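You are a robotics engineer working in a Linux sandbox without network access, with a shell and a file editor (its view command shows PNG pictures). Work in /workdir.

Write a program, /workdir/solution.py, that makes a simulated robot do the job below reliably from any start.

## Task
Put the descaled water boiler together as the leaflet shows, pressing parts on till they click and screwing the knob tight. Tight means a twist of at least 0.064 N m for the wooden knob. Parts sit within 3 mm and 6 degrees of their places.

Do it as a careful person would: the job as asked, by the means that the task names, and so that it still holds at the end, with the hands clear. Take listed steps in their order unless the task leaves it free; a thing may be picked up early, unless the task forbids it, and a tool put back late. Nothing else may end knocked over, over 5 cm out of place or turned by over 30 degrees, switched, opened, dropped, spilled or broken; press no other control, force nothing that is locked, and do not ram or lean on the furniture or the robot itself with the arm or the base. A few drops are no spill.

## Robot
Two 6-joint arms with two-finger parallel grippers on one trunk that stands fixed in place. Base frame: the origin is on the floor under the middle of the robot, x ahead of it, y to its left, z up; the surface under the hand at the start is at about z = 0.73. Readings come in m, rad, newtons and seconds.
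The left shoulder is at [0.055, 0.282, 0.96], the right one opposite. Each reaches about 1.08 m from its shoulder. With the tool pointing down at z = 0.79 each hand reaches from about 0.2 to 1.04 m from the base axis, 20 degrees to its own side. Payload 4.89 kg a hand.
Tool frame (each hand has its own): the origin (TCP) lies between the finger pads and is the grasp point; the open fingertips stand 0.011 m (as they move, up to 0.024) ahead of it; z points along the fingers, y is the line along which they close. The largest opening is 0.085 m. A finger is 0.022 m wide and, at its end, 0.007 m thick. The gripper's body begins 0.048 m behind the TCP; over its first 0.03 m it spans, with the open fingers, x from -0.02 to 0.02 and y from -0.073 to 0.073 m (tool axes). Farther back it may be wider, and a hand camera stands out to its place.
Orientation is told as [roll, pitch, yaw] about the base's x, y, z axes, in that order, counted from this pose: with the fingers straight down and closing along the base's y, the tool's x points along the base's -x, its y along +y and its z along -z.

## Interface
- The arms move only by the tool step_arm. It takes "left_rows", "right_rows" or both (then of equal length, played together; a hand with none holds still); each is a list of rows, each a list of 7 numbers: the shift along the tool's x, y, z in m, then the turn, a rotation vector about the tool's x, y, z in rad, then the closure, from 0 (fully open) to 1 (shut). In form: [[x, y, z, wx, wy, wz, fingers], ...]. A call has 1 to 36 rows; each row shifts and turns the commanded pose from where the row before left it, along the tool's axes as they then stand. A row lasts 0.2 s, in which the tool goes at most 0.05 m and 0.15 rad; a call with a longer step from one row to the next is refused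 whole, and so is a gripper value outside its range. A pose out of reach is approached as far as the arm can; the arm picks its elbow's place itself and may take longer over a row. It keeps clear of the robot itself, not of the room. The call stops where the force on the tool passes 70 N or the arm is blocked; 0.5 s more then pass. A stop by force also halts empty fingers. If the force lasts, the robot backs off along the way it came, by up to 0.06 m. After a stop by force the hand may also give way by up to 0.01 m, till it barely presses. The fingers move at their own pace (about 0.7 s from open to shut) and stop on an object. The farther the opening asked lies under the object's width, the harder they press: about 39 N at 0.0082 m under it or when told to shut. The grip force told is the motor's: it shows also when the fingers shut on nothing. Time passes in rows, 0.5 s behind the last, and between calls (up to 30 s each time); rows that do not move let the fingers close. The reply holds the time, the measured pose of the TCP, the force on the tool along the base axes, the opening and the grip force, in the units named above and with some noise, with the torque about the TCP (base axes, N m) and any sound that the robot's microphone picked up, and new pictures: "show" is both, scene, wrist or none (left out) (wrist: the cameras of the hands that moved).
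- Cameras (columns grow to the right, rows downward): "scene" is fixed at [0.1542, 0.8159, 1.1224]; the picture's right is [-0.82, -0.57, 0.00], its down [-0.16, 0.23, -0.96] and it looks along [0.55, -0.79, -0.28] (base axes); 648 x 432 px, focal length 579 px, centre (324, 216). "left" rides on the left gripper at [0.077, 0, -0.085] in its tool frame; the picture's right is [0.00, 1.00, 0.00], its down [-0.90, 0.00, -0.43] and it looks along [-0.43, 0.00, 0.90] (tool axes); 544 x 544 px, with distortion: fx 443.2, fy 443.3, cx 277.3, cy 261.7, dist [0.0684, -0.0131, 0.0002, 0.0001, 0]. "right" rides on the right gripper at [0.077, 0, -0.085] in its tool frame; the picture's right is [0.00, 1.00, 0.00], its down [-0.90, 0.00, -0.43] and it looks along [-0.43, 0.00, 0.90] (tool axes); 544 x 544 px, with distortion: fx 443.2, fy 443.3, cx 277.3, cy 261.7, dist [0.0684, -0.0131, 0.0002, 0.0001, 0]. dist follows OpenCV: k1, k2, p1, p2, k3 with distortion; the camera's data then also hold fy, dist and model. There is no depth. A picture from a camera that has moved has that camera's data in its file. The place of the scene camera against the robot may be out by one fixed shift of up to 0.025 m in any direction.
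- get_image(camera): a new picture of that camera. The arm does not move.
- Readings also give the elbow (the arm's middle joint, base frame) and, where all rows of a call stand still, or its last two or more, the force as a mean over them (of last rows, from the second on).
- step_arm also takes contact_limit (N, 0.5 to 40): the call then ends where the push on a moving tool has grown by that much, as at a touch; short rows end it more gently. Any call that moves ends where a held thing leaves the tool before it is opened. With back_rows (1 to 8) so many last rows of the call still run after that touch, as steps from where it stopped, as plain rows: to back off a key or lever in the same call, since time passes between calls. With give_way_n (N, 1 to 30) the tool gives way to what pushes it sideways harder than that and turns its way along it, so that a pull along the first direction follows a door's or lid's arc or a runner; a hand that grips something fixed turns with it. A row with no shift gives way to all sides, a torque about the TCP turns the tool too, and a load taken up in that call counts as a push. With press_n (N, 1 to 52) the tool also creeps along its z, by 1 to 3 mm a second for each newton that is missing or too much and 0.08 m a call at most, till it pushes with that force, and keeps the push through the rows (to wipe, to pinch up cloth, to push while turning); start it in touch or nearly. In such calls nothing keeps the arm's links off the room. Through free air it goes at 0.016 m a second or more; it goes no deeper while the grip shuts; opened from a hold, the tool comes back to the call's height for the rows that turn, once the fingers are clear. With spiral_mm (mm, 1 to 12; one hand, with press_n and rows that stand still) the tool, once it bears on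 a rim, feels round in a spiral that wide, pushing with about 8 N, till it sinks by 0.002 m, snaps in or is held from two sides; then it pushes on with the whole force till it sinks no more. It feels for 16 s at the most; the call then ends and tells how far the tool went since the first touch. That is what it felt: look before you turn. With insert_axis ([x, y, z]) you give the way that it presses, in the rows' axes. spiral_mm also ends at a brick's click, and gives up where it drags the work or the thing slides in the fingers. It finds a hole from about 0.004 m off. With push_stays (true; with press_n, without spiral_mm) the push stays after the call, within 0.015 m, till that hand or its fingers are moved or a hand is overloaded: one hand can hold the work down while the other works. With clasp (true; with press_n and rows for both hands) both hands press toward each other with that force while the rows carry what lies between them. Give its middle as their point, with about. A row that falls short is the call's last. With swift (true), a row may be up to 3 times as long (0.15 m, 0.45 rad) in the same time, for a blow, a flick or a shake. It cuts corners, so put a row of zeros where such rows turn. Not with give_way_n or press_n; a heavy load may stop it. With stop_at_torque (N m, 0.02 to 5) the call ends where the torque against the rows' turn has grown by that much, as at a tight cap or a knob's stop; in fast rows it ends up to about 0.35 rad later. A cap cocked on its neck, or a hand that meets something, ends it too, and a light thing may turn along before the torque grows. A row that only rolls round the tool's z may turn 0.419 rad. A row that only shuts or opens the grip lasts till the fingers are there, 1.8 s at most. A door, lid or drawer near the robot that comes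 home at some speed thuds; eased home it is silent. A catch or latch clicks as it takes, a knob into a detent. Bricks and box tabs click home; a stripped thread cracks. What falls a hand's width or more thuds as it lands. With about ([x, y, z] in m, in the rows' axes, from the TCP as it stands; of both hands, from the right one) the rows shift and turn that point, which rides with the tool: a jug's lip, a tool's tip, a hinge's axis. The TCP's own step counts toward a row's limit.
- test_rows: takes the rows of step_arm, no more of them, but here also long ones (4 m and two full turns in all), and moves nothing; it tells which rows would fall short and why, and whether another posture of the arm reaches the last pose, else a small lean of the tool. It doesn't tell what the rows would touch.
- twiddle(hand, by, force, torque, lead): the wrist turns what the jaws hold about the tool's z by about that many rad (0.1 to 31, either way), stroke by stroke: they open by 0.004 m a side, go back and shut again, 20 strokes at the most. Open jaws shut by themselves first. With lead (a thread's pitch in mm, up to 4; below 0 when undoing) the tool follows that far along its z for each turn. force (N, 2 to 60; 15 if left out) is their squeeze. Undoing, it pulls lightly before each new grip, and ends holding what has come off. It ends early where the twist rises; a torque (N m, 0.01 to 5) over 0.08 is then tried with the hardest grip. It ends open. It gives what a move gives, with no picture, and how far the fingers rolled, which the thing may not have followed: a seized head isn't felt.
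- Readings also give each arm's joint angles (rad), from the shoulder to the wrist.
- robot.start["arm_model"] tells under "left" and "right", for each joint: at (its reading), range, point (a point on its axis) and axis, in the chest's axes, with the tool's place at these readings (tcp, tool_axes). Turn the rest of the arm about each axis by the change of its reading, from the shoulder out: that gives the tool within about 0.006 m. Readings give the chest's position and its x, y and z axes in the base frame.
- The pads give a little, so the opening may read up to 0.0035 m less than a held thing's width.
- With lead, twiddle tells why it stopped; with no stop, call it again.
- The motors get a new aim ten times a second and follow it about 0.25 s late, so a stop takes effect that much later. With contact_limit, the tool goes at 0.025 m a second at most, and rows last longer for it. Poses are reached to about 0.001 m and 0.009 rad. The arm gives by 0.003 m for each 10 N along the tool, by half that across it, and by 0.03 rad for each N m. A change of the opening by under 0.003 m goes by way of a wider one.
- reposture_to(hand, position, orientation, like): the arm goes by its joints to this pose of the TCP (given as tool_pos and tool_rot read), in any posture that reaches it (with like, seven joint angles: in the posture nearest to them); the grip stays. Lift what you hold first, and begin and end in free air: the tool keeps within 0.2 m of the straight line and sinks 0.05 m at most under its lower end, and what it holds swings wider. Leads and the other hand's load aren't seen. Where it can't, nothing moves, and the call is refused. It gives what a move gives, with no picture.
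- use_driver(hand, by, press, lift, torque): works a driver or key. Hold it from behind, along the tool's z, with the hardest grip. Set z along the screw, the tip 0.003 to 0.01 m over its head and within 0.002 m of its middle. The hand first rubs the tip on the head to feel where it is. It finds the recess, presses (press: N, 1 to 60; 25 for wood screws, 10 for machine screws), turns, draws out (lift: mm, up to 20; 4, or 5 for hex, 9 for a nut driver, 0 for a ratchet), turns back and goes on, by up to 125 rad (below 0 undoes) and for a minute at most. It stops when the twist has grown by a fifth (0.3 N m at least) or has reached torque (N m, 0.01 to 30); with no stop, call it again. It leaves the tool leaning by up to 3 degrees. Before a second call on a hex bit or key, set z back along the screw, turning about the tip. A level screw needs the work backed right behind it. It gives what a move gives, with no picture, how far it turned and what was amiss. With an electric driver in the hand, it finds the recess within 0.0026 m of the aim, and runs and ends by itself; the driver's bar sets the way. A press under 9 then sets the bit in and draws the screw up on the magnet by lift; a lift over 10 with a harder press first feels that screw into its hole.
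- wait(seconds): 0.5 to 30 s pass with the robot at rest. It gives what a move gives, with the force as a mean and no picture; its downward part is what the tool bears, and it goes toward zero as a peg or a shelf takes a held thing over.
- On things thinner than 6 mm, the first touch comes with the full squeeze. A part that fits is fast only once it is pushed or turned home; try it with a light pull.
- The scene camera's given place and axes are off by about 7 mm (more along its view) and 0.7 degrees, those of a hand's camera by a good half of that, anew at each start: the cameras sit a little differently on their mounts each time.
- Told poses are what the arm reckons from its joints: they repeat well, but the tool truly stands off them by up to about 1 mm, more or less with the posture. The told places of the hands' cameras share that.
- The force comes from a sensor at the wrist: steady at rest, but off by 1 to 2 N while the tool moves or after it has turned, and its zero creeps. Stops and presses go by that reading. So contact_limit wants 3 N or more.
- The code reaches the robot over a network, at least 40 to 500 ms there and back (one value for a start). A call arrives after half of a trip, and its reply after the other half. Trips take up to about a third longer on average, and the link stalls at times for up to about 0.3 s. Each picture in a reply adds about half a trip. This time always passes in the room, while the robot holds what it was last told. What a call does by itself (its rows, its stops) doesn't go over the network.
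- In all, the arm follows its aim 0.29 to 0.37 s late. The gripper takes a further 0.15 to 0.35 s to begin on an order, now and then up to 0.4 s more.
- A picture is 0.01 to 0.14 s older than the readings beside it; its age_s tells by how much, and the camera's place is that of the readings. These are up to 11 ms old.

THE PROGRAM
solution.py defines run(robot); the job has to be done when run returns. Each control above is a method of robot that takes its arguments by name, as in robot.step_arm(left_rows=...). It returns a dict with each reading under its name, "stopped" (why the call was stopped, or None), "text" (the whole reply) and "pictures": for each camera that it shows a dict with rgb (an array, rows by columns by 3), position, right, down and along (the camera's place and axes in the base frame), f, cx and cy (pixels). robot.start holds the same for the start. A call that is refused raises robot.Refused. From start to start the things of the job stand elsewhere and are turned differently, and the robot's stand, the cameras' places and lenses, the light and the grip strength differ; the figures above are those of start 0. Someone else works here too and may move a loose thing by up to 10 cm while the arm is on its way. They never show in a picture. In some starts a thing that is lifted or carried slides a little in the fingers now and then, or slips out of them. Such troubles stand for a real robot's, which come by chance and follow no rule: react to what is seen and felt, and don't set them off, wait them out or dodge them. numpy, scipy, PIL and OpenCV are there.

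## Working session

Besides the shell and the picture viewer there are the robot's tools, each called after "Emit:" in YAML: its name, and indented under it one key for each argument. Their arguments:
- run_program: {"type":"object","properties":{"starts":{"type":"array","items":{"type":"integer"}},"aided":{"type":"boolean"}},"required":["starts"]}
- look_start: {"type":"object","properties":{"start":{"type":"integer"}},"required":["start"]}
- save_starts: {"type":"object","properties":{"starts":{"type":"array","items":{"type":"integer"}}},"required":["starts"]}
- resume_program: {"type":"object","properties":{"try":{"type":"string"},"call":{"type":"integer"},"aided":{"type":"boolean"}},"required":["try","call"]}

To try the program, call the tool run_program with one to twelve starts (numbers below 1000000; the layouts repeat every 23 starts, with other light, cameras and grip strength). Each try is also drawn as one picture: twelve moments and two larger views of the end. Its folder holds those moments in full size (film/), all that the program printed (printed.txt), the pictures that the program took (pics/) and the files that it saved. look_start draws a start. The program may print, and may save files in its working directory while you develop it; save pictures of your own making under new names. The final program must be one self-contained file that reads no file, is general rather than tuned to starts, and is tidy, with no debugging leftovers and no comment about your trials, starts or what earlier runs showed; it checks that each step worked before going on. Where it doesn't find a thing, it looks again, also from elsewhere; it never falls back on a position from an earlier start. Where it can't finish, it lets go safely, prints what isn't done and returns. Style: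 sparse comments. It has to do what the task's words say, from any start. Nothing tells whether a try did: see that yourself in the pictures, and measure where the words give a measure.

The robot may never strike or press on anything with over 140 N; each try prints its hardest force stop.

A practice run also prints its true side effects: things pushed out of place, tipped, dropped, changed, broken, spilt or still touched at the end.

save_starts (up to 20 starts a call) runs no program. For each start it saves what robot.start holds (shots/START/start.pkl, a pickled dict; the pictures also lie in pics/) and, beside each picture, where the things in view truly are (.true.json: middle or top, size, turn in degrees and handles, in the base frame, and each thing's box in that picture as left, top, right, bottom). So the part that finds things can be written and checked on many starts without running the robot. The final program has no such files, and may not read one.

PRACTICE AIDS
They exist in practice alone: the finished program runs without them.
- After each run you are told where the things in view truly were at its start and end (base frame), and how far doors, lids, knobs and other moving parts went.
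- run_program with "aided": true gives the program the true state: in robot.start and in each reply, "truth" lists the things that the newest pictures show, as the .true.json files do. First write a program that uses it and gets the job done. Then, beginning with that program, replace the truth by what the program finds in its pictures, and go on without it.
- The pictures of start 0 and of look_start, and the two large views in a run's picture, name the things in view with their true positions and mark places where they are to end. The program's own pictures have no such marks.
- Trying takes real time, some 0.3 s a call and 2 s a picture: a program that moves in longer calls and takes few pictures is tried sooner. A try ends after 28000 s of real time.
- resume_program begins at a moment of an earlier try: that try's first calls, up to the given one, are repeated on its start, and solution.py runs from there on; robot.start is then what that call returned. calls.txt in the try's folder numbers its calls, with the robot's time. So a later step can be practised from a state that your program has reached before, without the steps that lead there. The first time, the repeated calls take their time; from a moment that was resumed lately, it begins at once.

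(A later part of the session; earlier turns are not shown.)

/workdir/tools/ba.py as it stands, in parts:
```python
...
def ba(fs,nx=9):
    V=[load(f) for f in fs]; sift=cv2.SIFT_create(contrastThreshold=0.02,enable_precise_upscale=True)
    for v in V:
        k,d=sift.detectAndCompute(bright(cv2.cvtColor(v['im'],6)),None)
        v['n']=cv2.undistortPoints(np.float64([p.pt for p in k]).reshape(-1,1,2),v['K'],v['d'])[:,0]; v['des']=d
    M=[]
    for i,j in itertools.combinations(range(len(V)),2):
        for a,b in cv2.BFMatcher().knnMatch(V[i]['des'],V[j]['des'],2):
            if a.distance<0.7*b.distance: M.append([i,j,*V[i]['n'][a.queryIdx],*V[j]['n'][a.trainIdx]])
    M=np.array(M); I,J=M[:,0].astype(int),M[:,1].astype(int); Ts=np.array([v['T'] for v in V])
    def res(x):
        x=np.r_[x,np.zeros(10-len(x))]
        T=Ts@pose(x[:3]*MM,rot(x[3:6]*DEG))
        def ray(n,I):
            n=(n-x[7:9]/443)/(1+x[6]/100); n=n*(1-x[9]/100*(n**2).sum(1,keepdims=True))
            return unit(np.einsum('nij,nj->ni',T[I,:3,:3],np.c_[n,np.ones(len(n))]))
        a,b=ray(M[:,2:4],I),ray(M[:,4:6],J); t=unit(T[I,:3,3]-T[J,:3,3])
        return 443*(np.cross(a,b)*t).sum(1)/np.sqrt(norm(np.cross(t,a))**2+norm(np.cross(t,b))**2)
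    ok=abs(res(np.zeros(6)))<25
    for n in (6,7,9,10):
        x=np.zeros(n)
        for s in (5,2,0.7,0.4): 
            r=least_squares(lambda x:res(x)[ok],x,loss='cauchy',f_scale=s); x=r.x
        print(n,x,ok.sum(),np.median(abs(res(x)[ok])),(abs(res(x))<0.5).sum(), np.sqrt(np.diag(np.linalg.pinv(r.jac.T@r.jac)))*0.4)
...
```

```bash
cd /workdir; cat > sm <<'EOF'
#!/bin/bash
for d in $(printf "/workdir/runs/%03d_start*" $1); do s=${d##*start}; echo -n "$s $(./lg $1 $s | grep rails | cut -d' ' -f3 | tr '\n' ' ') "; ./lg $1 $s | grep "probe\|spiral\|TROUBLE\|push\|twist\|plan\|boards\| close " | awk '{printf "%s ", $2}' | sed 's/probe /./g; s/plan/|/g; s/close /c/g'; echo; done
EOF
chmod +x sm; ./sm 34; ./lg 34 141 | sed 's/array//g' | cut -c1-150 | awk '$1>180 && $1<620'; grep -h "twist" runs/034*/log.txt runs/033*/log.txt | sed 's/np.float64//g'
```

```text
135 10.6  boards c| .push c| .push c| ....spiral cc| c| .push c| .push c| .push push c| ..twiddle twist 
136 9.1  boards c| .push c| .push c| TROUBLE cc| c| ...spiral c| .push c| .push c| .push push c| ..twiddle twist 
137 9.1  boards c| c| .push c| .c| ....spiral c| .push c| .push c| ...spiral push push c| c| c| ..twiddle twist 
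138 10.1  boards cc| c| ...push c| .push c| .push c| ......c| .c| .push push c| ..twiddle twist 
139 8.6  boards c| .push c| .push c| ..spiral c| .c| TROUBLE cc| .push c| .push push c| ..twiddle twist 
140 8.7  boards c| .push c| .push c| ......spiral c| .c| .push c| .push push c| ..twiddle twist 
141 10.4  boards c| c| .push c| .c| c| ..................push ccboards c| .push c| .push c| .push push c| ..twiddle twist 
142 8.6  boards c| .push c| .c| .push c| ...............c| c| .push c| .push push c| ..twiddle twist 
181 push 8 -0.0 
190 close steam tube 34 [(0.77, 1.0), (0.72, 1.0)] 1 [0.6595 0.3146 0.7389] 0.0 
190 direct steam tube 0.19
190 plan ('left', ([  0.,   0., 109.]), ([ 0.,  0., -1.]), ([-0., -0., -1.]), ([-1., -0.,  0.]))
194 hover 36 0.78 [ 0.1 -0.2]
204 in hand 37 0.61 [-0. -0. -0.] [-0.1  0.  -0. ] 
204 body 37 0.59 [-0.2  0. ] -0.4
209 in hand 38 0.67 [0. 0. 0.] [-0.2 -0.1 -0. ] 
209 body 38 0.44 [ 0.4 -0.5] 0.3
217 probe [0. 0.] [-0.  -0.1  0.6] short 1.0 snap
235 close handle 39 [(0.59, 0.0), (0.54, 0.0)] 1 [ 0.6392 -0.0009  0.7498] [ -2.6  90.  -90. ] 
235 direct handle inf
235 detour 3.51 [0.6097 0.0172 0.75  ] [-30.  90. -90.]
235 plan ('right', ([127.8, -13.8,  82. ]), ([-0.,  1., -0.]), ([ 0.,  0., -1.]), ([-1.  ,  0.08, -0.  ]))
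243 hover 41 0.52 [-0.6  0.2]
250 in hand 42 0.5 [ 0.2  0.5 -0.1] [ 0.  -0.2  0.2] 
262 close handle 43 [(0.59, 0.0), (0.53, 0.0)] 1 [0.61   0.0167 0.7497] [-30.  90. -90.] 
262 direct handle 1.97
262 plan ('right', ([128.1, -12.6,  91.8]), ([-0.02,  0.71, -0.71]), ([-0.6 ,  0.37, -0.71]), ([-0.6 ,  0.37,  0.71]))
270 hover 45 0.49 [-0.5  0.2]
279 in hand 46 0.47 [-1.2  0.1 -0.2] [-0.1  0.5  0.2] 
292 aside 47 0.58 [0.3 0.6 0.5] [-0.  -2.3 -0. ] 
292 body 47 0.67 [-0.4 -0.2] -0.1
296 aside 48 0.61 [ 0.  -0.   0.6] [-0.1 -0.4  0. ] 
296 body 48 0.68 [0.1 0.1] -0.1
304 probe [0. 0.] [ 0.8  0.  16. ] short 1.0 
308 probe [1.2 0. ] [ 2.2 -0.4 16.4] short 1.0 
312 probe [0.6 1. ] [ 0.4  1.3 16.1] short 1.0 
316 probe [-0.6  1. ] [-0.5  0.9 16.3] short 1.0 
320 probe [-1.2  0. ] [-0.5 -0.7 16.5] short 1.0 
325 probe [-0.6 -1. ] [ 0.1 -0.8 16.1] short 1.0 
329 probe [ 0.6 -1. ] [ 1.3 -0.9 16.4] short 1.0 
333 probe [2.4 0. ] [ 2.2 -0.1 16.5] short 1.0 
337 probe [1.9 1.4] [ 2.7  1.  16.5] short 1.0 
341 probe [0.7 2.3] [ 1.   2.3 16.4] short 1.0 
345 probe [-0.7  2.3] [-0.4  2.1 16.2] short 1.0 
349 probe [-1.9  1.4] [-1.3  1.4 16.3] short 1.0 
353 probe [-2.4  0. ] [-2.4 -0.6 16.4] short 1.0 
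357 probe [-1.9 -1.4] [-1.7 -1.6 16.5] short 1.0 
361 probe [-0.7 -2.3] [ 0.3 -2.  16.4] short 1.0 
365 probe [ 0.7 -2.3] [ 0.8 -2.6 16.6] short 1.0 
369 probe [ 1.9 -1.4] [ 2.3 -1.3 16.4] short 1.0 
377 in hand 49 0.41 [ 0.1 -0.2 -0.3] [-0.2  1.1  0.2] 
388 aside 50 0.67 [ 1.3  0.2 -1. ] [-0.   0.7 -0.1] 
388 body 50 0.66 [-0.3  0.1] 0.1
392 aside 51 0.7 [ 0.1  0.3 -0.2] [-0.   0.  -0.1] 
392 body 51 0.68 [-0.2  0.2] -0.1
402 probe [0. 0.] [ 0.4 -0.1  0.6] short 1.0 
413 body 52 0.71 [ 0.9 -1.7] -0.1
413 sits 52 0.65 [-0.9 -0.5  2.5] 
420 push 8 -0.7 snap
429 close switch cover 53 [(0.16, 1.0), (0.13, 1.0)] 0.02 [ 0.5524 -0.1803  0.7323] -84.6 
445 close switch cover 55 [(0.23, 1.0), (0.21, 1.0)] 0.05 [ 0.492  -0.1282  0.7284] 101.3 
460 boards ['[0.7419 0.3918 0.73  ] -9.2', '[ 0.7233 -0.1566  0.73  ] -2.5'] body 0.56 [0.7374 0.1166 0.73  ] -110.7
515 close switch cover 75 [(0.54, -0.0), (0.49, 0.0)] 1 [ 0.5717 -0.2391  0.7384] [165.  90. -90.] 
515 direct switch cover 2.94
515 plan ('right', ([  0. , -17.9,  27.8]), ([ 0.  ,  0.87, -0.5 ]), ([ 0.48, -0.13, -0.87]), ([-0.84,  0.22, -0.5 ]))
522 hover 77 0.45 [-1.   0.3]
533 in hand 78 0.44 [-0.2 -0.1  0. ] [0.  0.7 0. ] 
533 body 78 0.58 [ 0.9 -1.4] -0.1
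535 in hand 79 0.57 [-0.1 -0.   0. ] [ 0.   0.7 -0. ] 
535 body 79 0.54 [0. 0.] -0.0
542 probe [0. 0.] [-0.6 -0.3  3. ] short 2.2 
550 body 80 0.72 [0.3 0.4] -0.1
550 sits 80 0.46 [-0.  -0.3  1.2] 
556 push 8 1.3 snap
565 close lamp lens 81 [(0.69, 1.0), (0.64, 1.0)] 1 [ 0.6183 -0.2359  0.7384] -0.0 
565 direct lamp lens 0.19
565 plan ('right', ([ 0. ,  0. , 32.2]), ([ 0.,  0., -1.]), ([ 0.,  0., -1.]), ([-1.,  0., -0.]))
572 hover 83 0.66 [-0.4  0.4]
580 in hand 84 0.56 [ 0.  -0.1  0.1] [ 0.  -0.1  0. ] 
580 body 84 0.58 [ 0.1 -0. ] 0.0
582 in hand 85 0.6 [-0.3 -0.  -0. ] [ 0. -0.  0.] 
582 body 85 0.54 [0.1 0.6] -0.0
589 probe [0. 0.] [-0.8 -0.5  1.5] short 1.0 
593 body 86 0.68 [-0.1 -0.5] 0.0
593 sits 86 0.37 [0.1 0.1 1.8] 
600 push 8 0.1 snap
616 close lid 87 [(0.77, 1.0), (0.71, 1.0)] 1 [0.7647 0.3002 0.7382] -0.0 
616 direct lid 0.49
616 plan ('left', ([ 0. ,  0. , 43.3]), ([ 0.,  0., -1.]), ([-0.,  0., -1.]), ([-1.,  0.,  0.]))
670 twiddle [ -0.8579   0.0893 194.5837] the twist at the wrist rose to the torque asked for 10.053 
731 twist [0.11, 0.09, 0.08] [-0.01, -0.02, -0.02] 
637 twiddle [ -0.224   -0.2253 194.4986] the twist at the wrist rose to the torque asked for 10.367 
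700 twist [0.08, 0.09, 0.1] [-0.02, -0.01, -0.01] 
765 twiddle [ -0.1406  -0.2423 194.9978] the twist at the wrist rose to the torque asked for 10.193 
824 twist [0.11, 0.12, 0.12] [0.01, 0.01, 0.01] 
602 twiddle [  0.2386   0.469  194.3194] the twist at the wrist rose to the torque asked for 10.175 
661 twist [0.12, 0.1, 0.08] [0.0, 0.0, 0.0] 
668 twiddle [ -0.1834   0.1694 195.058 ] the twist at the wrist rose to the torque asked for 9.983 
730 twist [0.09, 0.09, 0.09] [-0.02, -0.01, 0.0] 
602 twiddle [  0.5512   0.0162 195.1002] the twist at the wrist rose to the torque asked for 10.489 
670 twist [0.03, 0.05, 0.06] [-0.05, -0.07, -0.06] 
794 twiddle [  0.088   -0.0607 194.8974] the twist at the wrist rose to the torque asked for 9.617 
852 twist [0.08, 0.17, 0.21] [0.01, -0.01, 0.0] 
693 twiddle [  0.2396   0.314  195.199 ] the twist at the wrist rose to the torque asked for 10.332 
758 twist [0.0, 0.03, 0.03] [-0.08, -0.09, -0.08] 
726 twiddle [  0.9749   0.2493 194.8967] the twist at the wrist rose to the torque asked for 10.559 
784 twist [0.1, 0.11, 0.12] [0.01, 0.01, 0.01] 
905 twiddle [  0.5306   0.226  195.0995] the twist at the wrist rose to the torque asked for 10.332 
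974 twist [0.15, 0.15, 0.16] [0.03, 0.04, 0.04] 
786 twiddle [ -0.0491   0.5658 195.    ] the twist at the wrist rose to the torque asked for 9.983 
848 twist [0.06, 0.07, 0.06] [-0.04, -0.04, -0.04] 
769 twiddle [  0.2524   0.0404 194.8982] the twist at the wrist rose to the torque asked for 10.332 
833 twist [-0.02, -0.01, 0.0] [-0.12, -0.11, -0.1] 
616 twiddle [  0.289    0.3685 194.7971] the twist at the wrist rose to the torque asked for 10.455 
687 twist [0.1, 0.1, 0.11] [0.0, -0.01, 0.0] 
804 twiddle [ -0.4119  -0.718  195.1004] the twist at the wrist rose to the torque asked for 10.315 
870 twist [0.1, 0.1, 0.12] [0.0, 0.0, 0.0] 
655 twiddle [ -0.0401   0.4754 194.1011] the twist at the wrist rose to the torque asked for 9.704 
712 twist [0.12, 0.13, 0.19] [0.01, 0.01, 0.0] 
811 twiddle [  0.2067   0.4003 193.899 ] the twist at the wrist rose to the torque asked for 9.687 
871 twist [0.1, 0.1, 0.1] [-0.01, -0.01, 0.0] 
```

```bash
cd /workdir && ls runs | cut -c1-3 | uniq -c | tr '\n' ' '; echo; for f in runs/0*/printed.txt; do r=${f:5:3}; case $r in 027|028|029|030) continue;; esac; grep -H "slipped\|giving up" $f | grep -v "giving up: test" | cut -c1-140; done; echo; for f in runs/0*/log.txt; do r=${f:5:3}; case $r in 027|028|029|030) continue;; esac; grep -B3 "TROUBLE.*slipped" $f | cut -c1-130 | sed "s|^|${f:5:12} |"; done
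```

```text
      8 020      12 021       1 022       8 023       8 024       8 025       1 026       6 027       6 028       6 029       6 030       8 031       6 032       8 033       8 034 
runs/021_start0/printed.txt:trying again: the scale filter slipped out of the fingers
runs/021_start0/printed.txt:trying again: the lid slipped out of the fingers
runs/021_start0/printed.txt:giving up: the lid is not to be found; not fitted: lid, knob
runs/021_start17/printed.txt:trying again: the knob slipped out of the fingers
runs/021_start20/printed.txt:giving up: too many tries; not fitted: switch cover, lamp lens, lid, knob
runs/021_start22/printed.txt:giving up: too many tries; not fitted: knob
runs/021_start35/printed.txt:trying again: the scale filter slipped out of the fingers
runs/021_start35/printed.txt:giving up: too many tries; not fitted: scale filter, steam tube, handle, switch cover, lamp lens, lid, knob
runs/021_start38/printed.txt:trying again: the lid slipped out of the fingers
runs/021_start38/printed.txt:trying again: the lid slipped out of the fingers
runs/021_start38/printed.txt:giving up: the knob is not to be found; not fitted: knob
runs/021_start39/printed.txt:giving up: too many tries; not fitted: knob
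runs/023_start0/printed.txt:giving up: too many tries; not fitted: handle, switch cover, lamp lens, lid, knob
runs/023_start29/printed.txt:trying again: the scale filter slipped out of the fingers
runs/023_start29/printed.txt:giving up: the scale filter is not to be found; not fitted: scale filter, steam tube, handle, switch cover, lam
runs/024_start42/printed.txt:trying again: the lid slipped out of the fingers
runs/024_start44/printed.txt:trying again: the lid slipped out of the fingers
runs/024_start46/printed.txt:trying again: the scale filter slipped out of the fingers
runs/024_start61/printed.txt:trying again: the lid slipped out of the fingers
runs/025_start100/printed.txt:trying again: the scale filter slipped out of the fingers
runs/025_start100/printed.txt:giving up: too many tries; not fitted: switch cover, lamp lens, lid, knob
runs/031_start123/printed.txt:giving up: the scale filter is not to be found; not fitted: scale filter, steam tube, handle, switch cover, la
runs/032_start123/printed.txt:trying again: the scale filter slipped out of the fingers
runs/033_start129/printed.txt:trying again: the knob slipped out of the fingers

021_start0/l 118    mv l 1  [0.4834 0.1072 0.7556] err [-0.5  0.6 -0.2] 4 F [ 0.  0. -0.] gap 66.0  
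021_start0/l 120    mv l 3  [0.4838 0.1069 0.7911] err [0.1 0.1 0.4] 2 F [ 1.  1. -1.] gap 66.0  
021_start0/l 127    mv l 29  [0.5119 0.3991 0.9189] err [  0.6  -9.7 133.2] 107 F [ -6. -12.   9.] gap 0.0 row 27 (left hand): the held thing l
021_start0/l 127 TROUBLE the scale filter slipped out of the fingers
021_start0/l --
021_start0/l 650    mv l 1  [0.689  0.3418 0.7818] err [-0.2 -0.2  0.2] 3 F [-0.  0. -0.] gap 27.6  
021_start0/l 651    mv l 3  [0.6891 0.3418 0.8168] err [-0.  -0.1  0.1] 3 F [ 0. -0. -2.] gap 27.6  
021_start0/l 655    mv l 13  [0.6881 0.0503 0.9429] err [-0.8 -1.2 -0.6] 4 F [ 2.  2. -2.] gap 0.0 row 13 (left hand): the held thing left the 
021_start0/l 655 TROUBLE the lid slipped out of the fingers
021_start17/ 870    mv l 2 5 [0.6882 0.1827 0.7707] err [-0.3 -0.2  0.5] 6 F [-0.  0.  0.] gap 38.4  
021_start17/ 873    mv l 1  [0.6882 0.1829 0.7698] err [-0.2  0.1 -0.6] 4 F [-0.  0.  0.] gap 29.7  
021_start17/ 874    mv l 3  [0.6888 0.1834 0.8048] err [ 0.5  0.6 -0.4] 2 F [ 0. -0. -1.] gap 5.9  
021_start17/ 874 TROUBLE the knob slipped out of the fingers
021_start35/ 107    mv l 1  [0.7031 0.1952 0.7783] err [ 0.1 -0.2 -0.2] 2 F [ 0. -0.  0.] gap 36.0  
021_start35/ 109    mv l 3  [0.7027 0.1954 0.8129] err [-0.3  0.1 -0.5] 1 F [ 0.  0. -1.] gap 27.9  
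021_start35/ 110    mv l 17  [0.7033 0.196  0.8122] err [ 129.7 -143.5   14.1] 1405 F [ 1.  1. -2.] gap 0.0 row 2 (left hand): the held thing l
021_start35/ 110 TROUBLE the scale filter slipped out of the fingers
021_start38/ 589    mv l 1  [0.882  0.2912 0.7782] err [ 0.  -0.2  0.5] 3 F [ 0. -0. -0.] gap 27.6  
021_start38/ 591    mv l 3  [0.8821 0.2913 0.8123] err [ 0.1 -0.  -0.6] 1 F [-0. -0. -2.] gap 27.6  
021_start38/ 593    mv l 17  [0.8342 0.2997 0.9508] err [194.2  18.4 152.6] 812 F [ 0.  0. -0.] gap 0.0 row 7 (left hand): the held thing left 
021_start38/ 593 TROUBLE the lid slipped out of the fingers
021_start38/ --
021_start38/ 679    mv l 2 5 [0.8893 0.2894 0.7764] err [-0.4  0.2 -0.1] 5 F [ 0.  0. -0.] gap 36.8  
021_start38/ 680    mv l 1  [0.8893 0.2894 0.7767] err [-0.3  0.1  0.2] 2 F [1. 0. 1.] gap 27.6  
021_start38/ 682    mv l 3  [0.8892 0.2894 0.8109] err [-0.3  0.1 -0.7] 2 F [ 1.  0. -1.] gap 0.0  
021_start38/ 682 TROUBLE the lid slipped out of the fingers
023_start29/ 224    mv l 1  [0.8267 0.2002 0.7788] err [-0.1  0.   0. ] 4 F [ 0.  0. -0.] gap 35.9  
023_start29/ 226    mv l 3  [0.8265 0.2001 0.814 ] err [-0.2 -0.1  0.2] 2 F [ 0.  0. -1.] gap 35.9  
023_start29/ 228    mv l 13  [0.7093 0.3474 0.9268] err [ 48.8 -31.5 128.4] 181 F [ 0. -0. -3.] gap 0.0 row 10 (left hand): the held thing left
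023_start29/ 228 TROUBLE the scale filter slipped out of the fingers
024_start42/ 497    mv l 2 5 [0.8328 0.2843 0.7802] err [ 0.  -0.1 -0.6] 2 F [ 0.  1. -0.] gap 37.2  
024_start42/ 499    mv l 1  [0.8328 0.2843 0.7804] err [ 0.  -0.  -0.2] 3 F [-0.  2.  0.] gap 27.6  
024_start42/ 502    mv l 3  [0.8331 0.2843 0.8156] err [ 0.3 -0.   0.1] 1 F [-1.  0. -0.] gap 0.0 row 3 (left hand): the held thing left the to
024_start42/ 502 TROUBLE the lid slipped out of the fingers
024_start44/ 614    mv l 1  [0.8696 0.5237 0.7806] err [-0.2  0.  -0.2] 2 F [ 0. -0.  0.] gap 27.5  
024_start44/ 615    mv l 3  [0.8695 0.5237 0.8156] err [-0.2  0.  -0.1] 1 F [-0. -0. -1.] gap 27.5  
024_start44/ 618    mv l 15  [0.8146 0.2534 0.9431] err [ 74.4 126.8   0.1] 424 F [ 0. -1. -0.] gap 0.0 row 12 (left hand): the held thing left
024_start44/ 618 TROUBLE the lid slipped out of the fingers
024_start46/ 109    mv l 1  [0.4831 0.1067 0.7546] err [ 0.  -0.2  0. ] 4 F [-0.  0. -0.] gap 65.9  
024_start46/ 110    mv l 3  [0.4832 0.1069 0.7897] err [0.1 0.1 0.1] 2 F [ 0. -0. -1.] gap 65.9  
024_start46/ 117    mv l 29  [0.5076 0.4092 0.7915] err [1.1 1.  5.1] 4 F [-1. -0. -8.] gap 28.1 row 29 (left hand): the held thing left the to
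024_start46/ 117 TROUBLE the scale filter slipped out of the fingers
024_start61/ 542    mv l 1  [0.65   0.2674 0.7814] err [0.2 0.3 0.1] 2 F [0. 1. 0.] gap 27.6  
024_start61/ 543    mv l 3  [0.6498 0.2673 0.8164] err [-0.1  0.1  0. ] 1 F [-0.  0. -1.] gap 27.6  
024_start61/ 546    mv l 14  [0.7136 0.1262 0.9407] err [  6.3 191.2  -2.7] 348 F [-1.  0.  1.] gap 0.0 row 10 (left hand): the held thing left
024_start61/ 546 TROUBLE the lid slipped out of the fingers
025_start100 131    mv r 1  [0.5973 0.1788 0.7715] err [ 0.1 -0.4  0.1] 1 F [-0.  0.  0.] gap 36.0  
025_start100 133    mv r 3  [0.5968 0.1792 0.8065] err [-0.4  0.2  0.1] 1 F [-0.  0. -1.] gap 36.0  
025_start100 136    mv r 29  [0.599  0.155  0.9269] err [ 50.  175.2 -29.6] 2806 F [-2. -2. -1.] gap 0.0 row 9 (right hand): the held thing lef
025_start100 136 TROUBLE the scale filter slipped out of the fingers
032_start123 123    mv r 1  [0.598  0.1791 0.7717] err [-0.2 -0.2 -0.4] 2 F [-0. -0. -0.] gap 36.0  
032_start123 124    mv r 3  [0.5979 0.1789 0.807 ] err [-0.2 -0.3  0.1] 3 F [-0.  0. -1.] gap 36.0  
032_start123 127    mv r 28  [0.5993 0.1394 0.9283] err [ 48.9 160.2 -29.3] 2552 F [-0.  0.  1.] gap 0.0 row 11 (right hand): the held thing le
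032_start123 127 TROUBLE the scale filter slipped out of the fingers
033_start129 555    mv l 1  [ 0.456  -0.1032  0.7705] err [ 0.2  0.2 -0.2] 2 F [-0.  0. -0.] gap 29.2  
033_start129 557    mv l 3  [ 0.4559 -0.1033  0.8048] err [-0.   0.  -0.8] 1 F [-0. -0. -0.] gap 29.2  
033_start129 559    mv l 11  [ 0.5069 -0.0574  0.9408] err [ -85.  -129.7  -20.9] 225 F [-3. -2. -0.] gap 0.0 row 7 (left hand): the held thing
033_start129 559 TROUBLE the knob slipped out of the fingers
```

Emit:
run_program:
  starts: [143,144,145,146,147,148,149,150]

```text
start 143: the program ran to its end; ended at 778 s after 256 calls; force stops 0; side effects: none; picture: runs/035_start143/film.png
truly, at the start (base frame, m): water boiler body middle [0.692, -0.075, 0.8], turned 43.0 degrees; scale filter middle [0.573, 0.358, 0.737], turned -145.0 degrees; steam tube middle [0.566, 0.106, 0.789], turned -89.0 degrees; water boiler handle middle [0.645, -0.297, 0.75], turned -96.0 degrees; switch cover middle [0.63, -0.381, 0.747], turned -164.0 degrees; lamp lens middle [0.63, -0.466, 0.748], turned -79.0 degrees; water boiler lid middle [0.66, 0.143, 0.756], turned 19.0 degrees; wooden knob middle [0.526, 0.146, 0.749], turned 114.0 degrees; boiler handle board middle [0.654, -0.351, 0.738], turned -96.0 degrees; cup middle [0.914, -0.217, 0.767], turned -86.0 degrees; kettle lid middle [1.04, -0.406, 0.924], turned to -0.0 degrees (shut 0.0, open 82.0); boiler lid board middle [0.635, 0.197, 0.744], turned -89.0 degrees; saucer middle [0.913, -0.2, 0.741], turned -90.0 degrees; electric kettle middle [1.035, -0.44, 0.831], turned -99.0 degrees; silver sachet middle [0.887, -0.052, 0.733]
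truly, at the end (base frame, m): water boiler body middle [0.611, -0.082, 0.8], turned 31.0 degrees; water boiler handle middle [0.695, -0.031, 0.807], turned 31.0 degrees; water boiler lid middle [0.609, -0.083, 0.882], turned 5.0 degrees; wooden knob middle [0.609, -0.083, 0.903], turned 69.0 degrees
truly, parts that move: kettle lid turns from 0 (shut) to 82 (open) degrees: -0 at the start, -0 to -0 on the way, -0 at the end
fitted 7 pics 69 cpu 58

start 144: the program ran to its end; ended at 765 s after 287 calls; force stops 0; side effects: none; picture: runs/035_start144/film.png
truly, at the start (base frame, m): water boiler body middle [0.731, 0.023, 0.8], turned -97.0 degrees; scale filter middle [0.816, 0.211, 0.742], turned -47.0 degrees; steam tube middle [0.68, 0.21, 0.789], turned -92.0 degrees; water boiler handle middle [0.678, -0.191, 0.75], turned -93.0 degrees; switch cover middle [0.709, -0.409, 0.738], turned -168.0 degrees; lamp lens middle [0.804, -0.334, 0.748], turned 124.0 degrees; water boiler lid middle [0.836, 0.355, 0.756], turned 176.0 degrees; wooden knob middle [0.764, 0.105, 0.741], turned 79.0 degrees; boiler handle board middle [0.69, -0.244, 0.738], turned -93.0 degrees; boiler lid board middle [0.753, 0.298, 0.744], turned -92.0 degrees
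truly, at the end (base frame, m): water boiler body middle [0.649, 0.023, 0.8], turned -134.0 degrees; water boiler handle middle [0.581, -0.048, 0.807], turned -134.0 degrees; switch cover middle [0.577, -0.052, 0.872], turned -134.0 degrees; lamp lens middle [0.598, -0.031, 0.872], turned 170.0 degrees; water boiler lid middle [0.65, 0.024, 0.882], turned 132.0 degrees; wooden knob middle [0.65, 0.024, 0.903], turned 149.0 degrees
truly, parts that move: kettle lid turns from 0 (shut) to 82 (open) degrees: -0 at the start, -0 to -0 on the way, -0 at the end
fitted 7 pics 81 cpu 78

start 145: the program ran to its end; ended at 898 s after 339 calls; force stops 0; side effects: none; picture: runs/035_start145/film.png
truly, at the start (base frame, m): water boiler body middle [0.686, 0.029, 0.8], turned -76.0 degrees; scale filter middle [0.728, 0.143, 0.739], turned 94.0 degrees; steam tube middle [0.635, 0.21, 0.789], turned -90.0 degrees; water boiler handle middle [0.689, -0.188, 0.75], turned -90.0 degrees; switch cover middle [0.698, -0.308, 0.747], turned 162.0 degrees; lamp lens middle [0.849, -0.358, 0.74], turned 8.0 degrees; water boiler lid middle [0.592, 0.401, 0.756], turned 125.0 degrees; wooden knob middle [0.781, 0.246, 0.749], turned -145.0 degrees; boiler handle board middle [0.705, -0.24, 0.738], turned -90.0 degrees; boiler lid board middle [0.705, 0.3, 0.744], turned -90.0 degrees; kettle lid middle [1.09, -0.306, 0.924], turned to -0.0 degrees (shut 0.0, open 82.0); cup middle [0.964, -0.117, 0.767], turned -86.0 degrees
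truly, at the end (base frame, m): water boiler body middle [0.66, -0.004, 0.8], turned -143.0 degrees; water boiler handle middle [0.581, -0.063, 0.807], turned -143.0 degrees; switch cover middle [0.577, -0.067, 0.872], turned 37.0 degrees; lamp lens middle [0.6, -0.049, 0.872], turned 46.0 degrees; water boiler lid middle [0.661, -0.003, 0.882], turned 88.0 degrees; wooden knob middle [0.661, -0.003, 0.903], turned -164.0 degrees
truly, parts that move: kettle lid turns from 0 (shut) to 82 (open) degrees: -0 at the start, -0 to -0 on the way, -0 at the end
trying again: the switch cover slipped out of the fingers
fitted 7 pics 92 cpu 98

start 146: the program ran to its end; ended at 1278 s after 559 calls; force stops 0; side effects: kt lid on the floor; picture: runs/035_start146/film.png
truly, at the start (base frame, m): water boiler body middle [0.597, -0.032, 0.8], turned -14.0 degrees; scale filter middle [0.62, 0.169, 0.742], turned 155.0 degrees; steam tube middle [0.479, 0.129, 0.789], turned -88.0 degrees; water boiler handle middle [0.564, -0.227, 0.75], turned -91.0 degrees; switch cover middle [0.419, -0.279, 0.738], turned 87.0 degrees; lamp lens middle [0.601, -0.307, 0.748], turned -56.0 degrees; water boiler lid middle [0.441, 0.301, 0.756], turned 139.0 degrees; wooden knob middle [0.7, 0.105, 0.741], turned -158.0 degrees; boiler handle board middle [0.579, -0.279, 0.738], turned -91.0 degrees; boiler lid board middle [0.545, 0.222, 0.744], turned -88.0 degrees; cup middle [0.814, -0.167, 0.767], turned -86.0 degrees; saucer middle [0.813, -0.15, 0.741], turned -90.0 degrees; kettle lid middle [0.94, -0.356, 0.924], turned to -0.0 degrees (shut 0.0, open 82.0); silver sachet middle [0.783, -0.005, 0.733]
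truly, at the end (base frame, m): water boiler body middle [0.598, -0.032, 0.8], turned -14.0 degrees; water boiler handle middle [0.693, -0.056, 0.807], turned -14.0 degrees; switch cover middle [0.699, -0.058, 0.872], turned -15.0 degrees; lamp lens middle [0.67, -0.05, 0.872], turned -70.0 degrees; wooden knob middle [0.7, 0.105, 0.741], turned -158.0 degrees
truly, parts that move: kettle lid turns from 0 (shut) to 82 (open) degrees: -0 at the start, -0 to -0 on the way, -0 at the end; kettle switch turns from 0 (shut) to 14 (open) degrees: 0 at the start, 0 to 0 on the way, 0 at the end
trying again: the switch cover slipped out of the fingers
trying again: the lid slipped out of the fingers
trying again: the lid slipped out of the fingers
trying again: the lid slipped out of the fingers
trying again: the lid slipped out of the fingers
giving up: the lid is not to be found; not fitted: lid, knob
fitted 5 pics 246 cpu 388

start 147: the program ran to its end; ended at 708 s after 243 calls; force stops 0; side effects: none; picture: runs/035_start147/film.png
truly, at the start (base frame, m): water boiler body middle [0.617, 0.072, 0.8], turned -84.0 degrees; scale filter middle [0.593, 0.21, 0.742], turned 11.0 degrees; steam tube middle [0.476, 0.251, 0.789], turned -87.0 degrees; water boiler handle middle [0.54, -0.155, 0.75], turned -95.0 degrees; switch cover middle [0.401, -0.047, 0.743], turned -12.0 degrees; lamp lens middle [0.641, -0.146, 0.748], turned 41.0 degrees; water boiler lid middle [0.565, 0.42, 0.756], turned -91.0 degrees; wooden knob middle [0.533, 0.271, 0.749], turned 81.0 degrees; boiler lid board middle [0.541, 0.345, 0.744], turned -87.0 degrees; boiler handle board middle [0.551, -0.208, 0.738], turned -95.0 degrees; cup middle [0.814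, -0.067, 0.767], turned -86.0 degrees; saucer middle [0.813, -0.05, 0.741], turned -90.0 degrees; silver sachet middle [0.787, 0.098, 0.733]
truly, at the end (base frame, m): water boiler body middle [0.617, 0.071, 0.8], turned -97.0 degrees; water boiler handle middle [0.605, -0.026, 0.807], turned -97.0 degrees; switch cover middle [0.604, -0.032, 0.872], turned -97.0 degrees; lamp lens middle [0.608, -0.003, 0.872], turned 79.0 degrees; water boiler lid middle [0.617, 0.073, 0.882], turned -143.0 degrees; wooden knob middle [0.617, 0.073, 0.903], turned 44.0 degrees; boiler lid board middle [0.541, 0.345, 0.744], turned -87.0 degrees
truly, parts that move: kettle switch turns from 0 (shut) to 14 (open) degrees: 0 at the start, 0 to 0 on the way, 0 at the end; kettle lid turns from 0 (shut) to 82 (open) degrees: -0 at the start, -0 to -0 on the way, -0 at the end
fitted 7 pics 68 cpu 73

start 148: the program ran to its end; ended at 785 s after 246 calls; force stops 0; side effects: none; picture: runs/035_start148/film.png
truly, at the start (base frame, m): water boiler body middle [0.661, 0.088, 0.8], turned 25.0 degrees; scale filter middle [0.725, 0.305, 0.742], turned 24.0 degrees; steam tube middle [0.569, 0.28, 0.789], turned -94.0 degrees; water boiler handle middle [0.632, -0.171, 0.75], turned -81.0 degrees; switch cover middle [0.726, -0.231, 0.747], turned -85.0 degrees; lamp lens middle [0.54, -0.283, 0.748], turned -120.0 degrees; water boiler lid middle [0.604, 0.434, 0.756], turned 139.0 degrees; wooden knob middle [0.685, 0.283, 0.749], turned -129.0 degrees; boiler lid board middle [0.646, 0.364, 0.744], turned -94.0 degrees; boiler handle board middle [0.656, -0.22, 0.738], turned -81.0 degrees
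truly, at the end (base frame, m): water boiler body middle [0.663, 0.08, 0.8], turned -127.0 degrees; water boiler handle middle [0.604, 0.001, 0.807], turned -127.0 degrees; switch cover middle [0.6, -0.004, 0.872], turned -126.0 degrees; lamp lens middle [0.618, 0.02, 0.872], turned -66.0 degrees; water boiler lid middle [0.664, 0.081, 0.882], turned 117.0 degrees; wooden knob middle [0.664, 0.081, 0.903], turned -131.0 degrees
truly, parts that move: kettle lid turns from 0 (shut) to 82 (open) degrees: -0 at the start, -0 to -0 on the way, -0 at the end
fitted 7 pics 72 cpu 80

start 149: the program ran to its end; ended at 744 s after 255 calls; force stops 0; side effects: none; picture: runs/035_start149/film.png
truly, at the start (base frame, m): water boiler body middle [0.736, 0.104, 0.8], turned 82.0 degrees; scale filter middle [0.793, 0.455, 0.737], turned -88.0 degrees; steam tube middle [0.576, 0.3, 0.789], turned -90.0 degrees; water boiler handle middle [0.625, -0.101, 0.75], turned -91.0 degrees; switch cover middle [0.795, -0.235, 0.739], turned 94.0 degrees; lamp lens middle [0.509, 0.045, 0.737], turned -17.0 degrees; water boiler lid middle [0.666, 0.517, 0.756], turned -96.0 degrees; wooden knob middle [0.764, 0.261, 0.749], turned 80.0 degrees; boiler handle board middle [0.64, -0.153, 0.738], turned -91.0 degrees; boiler lid board middle [0.645, 0.39, 0.744], turned -90.0 degrees
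truly, at the end (base frame, m): water boiler body middle [0.689, 0.108, 0.8], turned -160.0 degrees; water boiler handle middle [0.596, 0.075, 0.807], turned -160.0 degrees; switch cover middle [0.591, 0.072, 0.872], turned -161.0 degrees; lamp lens middle [0.619, 0.083, 0.872], turned 13.0 degrees; water boiler lid middle [0.69, 0.109, 0.882], turned -121.0 degrees; wooden knob middle [0.69, 0.109, 0.903], turned 77.0 degrees; boiler lid board middle [0.645, 0.391, 0.744], turned -90.0 degrees
truly, parts that move: kettle lid turns from 0 (shut) to 82 (open) degrees: -0 at the start, -0 to -0 on the way, -0 at the end
fitted 7 pics 73 cpu 64

start 150: the program ran to its end; ended at 878 s after 308 calls; force stops 0; side effects: none; picture: runs/035_start150/film.png
truly, at the start (base frame, m): water boiler body middle [0.741, -0.005, 0.8], turned -176.0 degrees; scale filter middle [0.706, 0.211, 0.742], turned -99.0 degrees; steam tube middle [0.615, 0.159, 0.789], turned -89.0 degrees; water boiler handle middle [0.704, -0.208, 0.75], turned -98.0 degrees; switch cover middle [0.819, -0.211, 0.747], turned 156.0 degrees; lamp lens middle [0.619, -0.156, 0.748], turned 172.0 degrees; water boiler lid middle [0.829, 0.217, 0.755], turned 55.0 degrees; wooden knob middle [0.659, 0.416, 0.745], turned 175.0 degrees; boiler lid board middle [0.684, 0.25, 0.744], turned -89.0 degrees; boiler handle board middle [0.712, -0.262, 0.738], turned -98.0 degrees
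truly, at the end (base frame, m): water boiler body middle [0.699, -0.013, 0.8], turned 175.0 degrees; water boiler handle middle [0.601, -0.004, 0.807], turned 175.0 degrees; switch cover middle [0.595, -0.003, 0.872], turned 175.0 degrees; lamp lens middle [0.625, -0.006, 0.872], turned 151.0 degrees; water boiler lid middle [0.701, -0.013, 0.882], turned 19.0 degrees; wooden knob middle [0.701, -0.013, 0.903], turned 119.0 degrees
truly, parts that move: kettle lid turns from 0 (shut) to 82 (open) degrees: -0 at the start, -0 to -0 on the way, -0 at the end
fitted 7 pics 97 cpu 130
```

```bash
cd /workdir; ./sm 35
```

```text
143 8.8  boards c| .push c| .c| ...spiral c| .push c| .push c| .push push c| ..twiddle twist twist twist twist 
144 8.2  boards c| c| .push c| .push c| ...push c| .....push c| .c| .push push c| c| c| ..twiddle twist 
145 9.4  boards c| .push c| .push c| ...................spiral c| TROUBLE boards c| .push c| .............c| .push push c| ..twiddle twist 
146 9.3  boards c| .push c| .c| ........spiral c| TROUBLE boards c| c| ...............spiral c| .push c| TROUBLE boards c| boards boards TROUBLE boards c| TROUBLE boards c| TROUBLE boards cboards ccboards cc
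147 8.8  boards c| .push c| .push c| ....spiral cc| ...spiral push c| .push c| .push push c| ..twiddle twist twist twist 
148 8.0  boards c| .push c| .c| ...push c| ...spiral .c| .push c| .push push c| ..twiddle twist 
149 8.0  boards c| c| .push c| .push c| .push c| ......c| .push c| .push push c| ..twiddle twist 
150 8.7  boards boards c| c| .push c| .push c| .....push c| .c| .push c| .push push c| c| ..twiddle twist 
```

```bash
cd /workdir && ./lg 35 146 | cut -c1-220 | tail -150
```

```text
0 pads 0.76
0 pads 0.81
0 boards ['[0.5418 0.2209 0.73  ] 2.3', '[ 0.5769 -0.279   0.73  ] -0.7'] body 0.63 [ 0.5946 -0.032   0.73  ] -14.3
70 body 18 0.57 [ 1.7 -0.3] 0.0
92 body 21 0.47 [-1.4  0.7] -0.2
92 awkward 1.13
101 close scale filter 24 [(0.68, 0.4), (0.62, 0.4)] 1 [0.6503 0.1545 0.7387] [154.5  68.8  -0. ] 
101 direct scale filter 1.21
101 plan ('right', array([-8.9,  0. , 66.7]), array([ 0.71,  0.  , -0.71]), array([ 0.36, -0.17, -0.91]), array([-0.83,  0.39, -0.4 ]))
117 hover 26 0.57 [ 2.2 -0.9]
129 in hand 27 0.51 [-0.7  0.2 -0.2] [-0.  -0.6  0.1] 
129 body 27 0.6 [ 1.7 -0.7] 0.2
132 in hand 28 0.54 [ 0.1  0.  -0. ] [-0.  0.  0.] 
132 body 28 0.48 [-0.1  0.1] -0.2
140 probe [0. 0.] [-0.8  0.4 35.7] short 35.8 
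146 rails 9.3
155 body 29 0.52 [-0.  -0.3] 0.1
155 sits 29 0.42 [0.2 0.2 1. ] 
163 push 8 1.2 
178 close steam tube 30 [(0.76, 1.0), (0.72, 1.0)] 1 [0.4783 0.129  0.7378] 0.0 
178 direct steam tube 0.1
178 plan ('right', array([  0.,   0., 109.]), array([ 0.,  0., -1.]), array([-0.,  0., -1.]), array([-0.71, -0.71,  0.  ]))
190 hover 32 0.73 [1.5 0.5]
198 in hand 33 0.52 [-0.1  0.  -0. ] [-0.1  0.1  0. ] 
198 body 33 0.58 [-0.2  0.2] 0.5
204 in hand 34 0.51 [-0. -0. -0.] [-0.1 -0.3 -0. ] 
204 body 34 0.39 [ 0.2 -0.3] -0.6
212 probe [0. 0.] [ 0.3 -0.3  1.8] short 1.0 snap
222 close handle 35 [(0.52, 0.0), (0.47, 0.0)] 1 [ 0.4895 -0.126   0.7506] [ -1.  90. -90.] 
222 direct handle 2.66
222 plan ('right', array([128.1, -12.6,  91.8]), array([-0.02,  0.71, -0.71]), array([-0.71,  0.03, -0.71]), array([-0.71,  0.03,  0.71]))
231 hover 37 0.41 [ 0.7 -0.3]
241 in hand 38 0.27 [-1.7 -0.3  0.1] [ 0.  -0.3  0.1] 
253 aside 39 0.57 [-1.1 -0.3  7.9] [ 0.   1.6 -0. ] 
253 body 39 0.6 [-1.3  0.7] 0.2
258 aside 40 0.61 [ 0.2 -0.  -0.7] [-0.   0.4 -0.1] 
258 body 40 0.58 [-0.1 -0.3] 0.0
266 probe [0. 0.] [-0.1 -0.9 14. ] short 1.0 
271 probe [1.2 0. ] [ 0.4 -0.8 13.8] short 1.0 
276 probe [0.6 1. ] [-0.3  0.4 13.7] short 1.0 
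281 probe [-0.6  1. ] [-1.2  0.1 13.9] short 1.0 
286 probe [-1.2  0. ] [-1.5 -1.1 13.8] short 1.0 
292 probe [-0.6 -1. ] [-1.7 -1.  13.7] short 1.0 
297 probe [ 0.6 -1. ] [-0.7 -2.  13.8] short 1.0 
302 probe [2.4 0. ] [ 1.9 -1.3 12.5] short 1.0 
307 spiral [ 1.8 -0.7 -2.5] snap
324 close switch cover 41 [(0.53, 0.0), (0.48, 0.0)] 1 [ 0.4285 -0.2792  0.7388] [177.2  90.  -90. ] 
324 direct switch cover inf
324 detour 4.15 [ 0.4714 -0.1576  0.7459] [-60.  90. -90.]
324 plan ('right', array([  0. , -17.4,  14. ]), array([ 0.,  1., -0.]), array([-0.,  0., -1.]), array([-1.  ,  0.05,  0.  ]))
324 awkward 0.22
331 hover 43 0.53 [-0.5 -0. ]
337 TROUBLE the switch cover slipped out of the fingers
343 boards ['[0.5427 0.2214 0.73  ] 2.3', '[ 0.5793 -0.2798  0.73  ] -0.9'] body 0.56 [ 0.5959 -0.0324  0.73  ] -14.4
409 close switch cover 62 [(0.47, -0.0), (0.45, 0.0)] 1 [ 0.4247 -0.2794  0.7386] [174.5  90.  -90. ] 
409 direct switch cover inf
409 detour 4.15 [ 0.4714 -0.1576  0.7459] [-60.  90. -90.]
409 plan ('right', array([  0. , -17.4,  14. ]), array([ 0.,  1., -0.]), array([-0.,  0., -1.]), array([-1. ,  0.1,  0. ]))
409 awkward 0.22
418 hover 64 0.52 [-0.2  0.2]
428 in hand 65 0.29 [-1.   0.2 -0. ] [0.  0.2 0. ] 
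442 close switch cover 66 [(0.44, 0.0), (0.41, 0.0)] 1 [ 0.4721 -0.1574  0.7466] [-60.9  90.  -90. ] 
442 direct switch cover 2.52
442 plan ('right', array([  0. , -13.8,  31.9]), array([ 0.  ,  0.5 , -0.87]), array([-0.42,  0.76, -0.5 ]), array([-0.24,  0.44,  0.87]))
450 hover 68 0.5 [ 0.4 -0.5]
461 in hand 69 0.47 [ 1.1 -0.1  0.3] [ 0.  -0.1 -0. ] 
461 body 69 0.53 [0.9 0.8] 0.1
463 in hand 70 0.56 [-0.  -0.   0.1] [ 0.  -0.2 -0. ] 
463 body 70 0.5 [ 0. -0.] 0.3
469 probe [0. 0.] [-0.  -0.4 10.7] short 2.2 
472 probe [1.2 0. ] [ 1.2 -0.2 10.5] short 2.2 
476 probe [0.6 1. ] [ 0.9  0.9 10.4] short 2.2 
480 probe [-0.6  1. ] [-0.4  1.  10.5] short 2.2 
483 probe [-1.2  0. ] [-1.   0.  10.6] short 2.2 
487 probe [-0.6 -1. ] [-0.4 -1.1 10.5] short 2.2 
491 probe [ 0.6 -1. ] [ 0.5 -0.7 10.5] short 2.2 
495 probe [2.4 0. ] [ 2.2  0.  10.3] short 2.2 
498 probe [1.9 1.4] [ 2.1  0.9 10.7] short 2.2 
502 probe [0.7 2.3] [ 0.8  2.5 10.4] short 2.2 
506 probe [-0.7  2.3] [-0.7  1.8 10.4] short 2.2 
510 probe [-1.9  1.4] [-1.6  1.5 10.5] short 2.2 
513 probe [-2.4  0. ] [-2.4  0.4 10.6] short 2.2 
517 probe [-1.9 -1.4] [-1.8 -1.7 10.7] short 2.2 
521 probe [-0.7 -2.3] [-0.2 -2.4  8. ] short 2.2 
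523 spiral [ 0.4 -2.6  2.7] snap
534 close lamp lens 71 [(0.79, 1.0), (0.74, 1.0)] 1 [ 0.6018 -0.3068  0.7383] -0.0 
534 direct lamp lens 0.06
534 plan ('right', array([ 0. ,  0. , 32.2]), array([ 0.,  0., -1.]), array([ 0.,  0., -1.]), array([-1.,  0., -0.]))
539 hover 73 0.63 [0.  0.2]
547 in hand 74 0.55 [-0.1 -0.1 -0. ] [ 0. -0. -0.] 
547 body 74 0.64 [ 0.2 -1.1] 0.1
549 in hand 75 0.56 [ 0.4 -0.1 -0. ] [ 0. -0. -0.] 
549 body 75 0.59 [-0.   0.4] -0.1
556 probe [0. 0.] [-0.5  0.   2.2] short 1.9 
560 body 76 0.58 [-0.3 -0.2] -0.0
560 sits 76 0.36 [-0.1 -0.1  2.7] 
566 push 8 0.6 snap
581 close lid 77 [(0.73, 1.0), (0.68, 1.0)] 1 [0.4403 0.3007 0.7375] 0.1 
581 direct lid 0.46
581 plan ('left', array([ 0. ,  0. , 43.3]), array([ 0.,  0., -1.]), array([-0., -0., -1.]), array([-1., -0.,  0.]))
588 hover 79 0.65 [0.1 0.1]
593 TROUBLE the lid slipped out of the fingers
599 boards ['[0.5429 0.2209 0.73  ] 2.3', '[ 0.5792 -0.2794  0.73  ] -0.8'] body 0.54 [ 0.5965 -0.0325  0.73  ] -14.2
663 close lid 98 [(0.72, 1.0), (0.67, 1.0)] 1 [0.4405 0.2988 0.7371] 0.0 
663 direct lid 0.45
663 plan ('left', array([ 0. ,  0. , 43.3]), array([ 0.,  0., -1.]), array([-0., -0., -1.]), array([-1., -0.,  0.]))
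671 hover 100 0.66 [0.2 0.1]
681 in hand 101 0.64 [-0.2  0.   0.1] [-0.   0.1  0. ] 
681 body 101 0.41 [-1.4  0.6] -0.1
689 boards ['[ 0.5791 -0.2796  0.73  ] -0.9', '[0.5436 0.2214 0.73  ] 2.4'] body 0.59 [ 0.5967 -0.0323  0.73  ] -14.1
747 in hand 120 0.47 [0.3 0.  1.6] [-0.   0.3 -0. ] 
747 body 120 0.42 [-1.1  0.4] -0.2
756 boards ['[ 0.5791 -0.2796  0.73  ] -0.9', '[0.544  0.2205 0.73  ] 2.1'] body 0.57 [ 0.5967 -0.0329  0.73  ] -14.1
813 TROUBLE the lid slipped out of the fingers
818 boards ['[0.5433 0.2207 0.73  ] 2.1', '[ 0.5791 -0.2795  0.73  ] -0.9'] body 0.56 [ 0.5961 -0.032   0.73  ] -14.3
883 close lid 157 [(0.73, 1.0), (0.67, 1.0)] 1 [0.6054 0.15   0.7366] -0.0 
883 direct lid 0.45
883 plan ('left', array([ 0. ,  0. , 43.3]), array([ 0.,  0., -1.]), array([-0.,  0., -1.]), array([-0.97,  0.26,  0.  ]))
889 hover 159 0.65 [ 0.2 -0.1]
895 TROUBLE the lid slipped out of the fingers
903 boards ['[0.5431 0.2208 0.73  ] 2.1', '[ 0.5792 -0.2798  0.73  ] -0.9'] body 0.53 [ 0.5963 -0.0326  0.73  ] -14.2
969 close lid 178 [(0.73, 1.0), (0.68, 1.0)] 1 [0.599  0.146  0.7368] -0.0 
969 direct lid 0.45
969 plan ('left', array([ 0. ,  0. , 43.3]), array([ 0.,  0., -1.]), array([-0.,  0., -1.]), array([-0.97,  0.26,  0.  ]))
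975 hover 180 0.68 [ 0.2 -0. ]
984 in hand 181 0.59 [ 0.  -0.1  0. ] [0.1 0.1 0. ] 
984 body 181 0.41 [-0.8  0.7] -0.0
990 TROUBLE the lid slipped out of the fingers
992 boards ['[0.5426 0.2209 0.73  ] 2.2', '[ 0.5793 -0.2796  0.73  ] -0.9'] body 0.54 [ 0.5963 -0.0326  0.73  ] -14.1
1058 body 200 0.48 [0.4 0.4] 0.1
1058 close lid 200 [(0.3, 1.0), (0.29, 1.0)] 1 [ 0.5967 -0.0323  0.8586] [  86.9    4.8 -100.8] 
1069 boards ['[0.5433 0.221  0.73  ] 2.4', '[ 0.5786 -0.2795  0.73  ] -0.9'] body 0.57 [ 0.5959 -0.0321  0.73  ] -13.9
1139 close lid 220 [(0.21, -0.9), (0.19, 1.0)] 1 [ 1.0473 -0.3363  0.7641] [-42.8 153.6  -0. ] 
1168 body 222 0.55 [ 0.7 -0.2] -0.0
1168 close lid 222 [(0.31, 1.0), (0.27, 1.0)] 1 [ 0.597  -0.0324  0.8586] [-18.1   2.1   4.2] 
1180 boards ['[0.5433 0.2215 0.73  ] 2.3', '[ 0.5787 -0.2794  0.73  ] -0.9'] body 0.55 [ 0.5964 -0.0325  0.73  ] -14.0
1246 body 242 0.48 [0.4 0.1] -0.1
1246 close lid 242 [(0.3, 1.0), (0.29, 1.0)] 1 [ 0.5965 -0.0322  0.859 ] [-97.7   2.9  83.4] 
1268 close lid 244 [(0.21, 1.0), (0.16, 1.0)] 1 [0.8872 0.1517 0.73  ] 0.0 
1268 LOST the lid is not to be found
```

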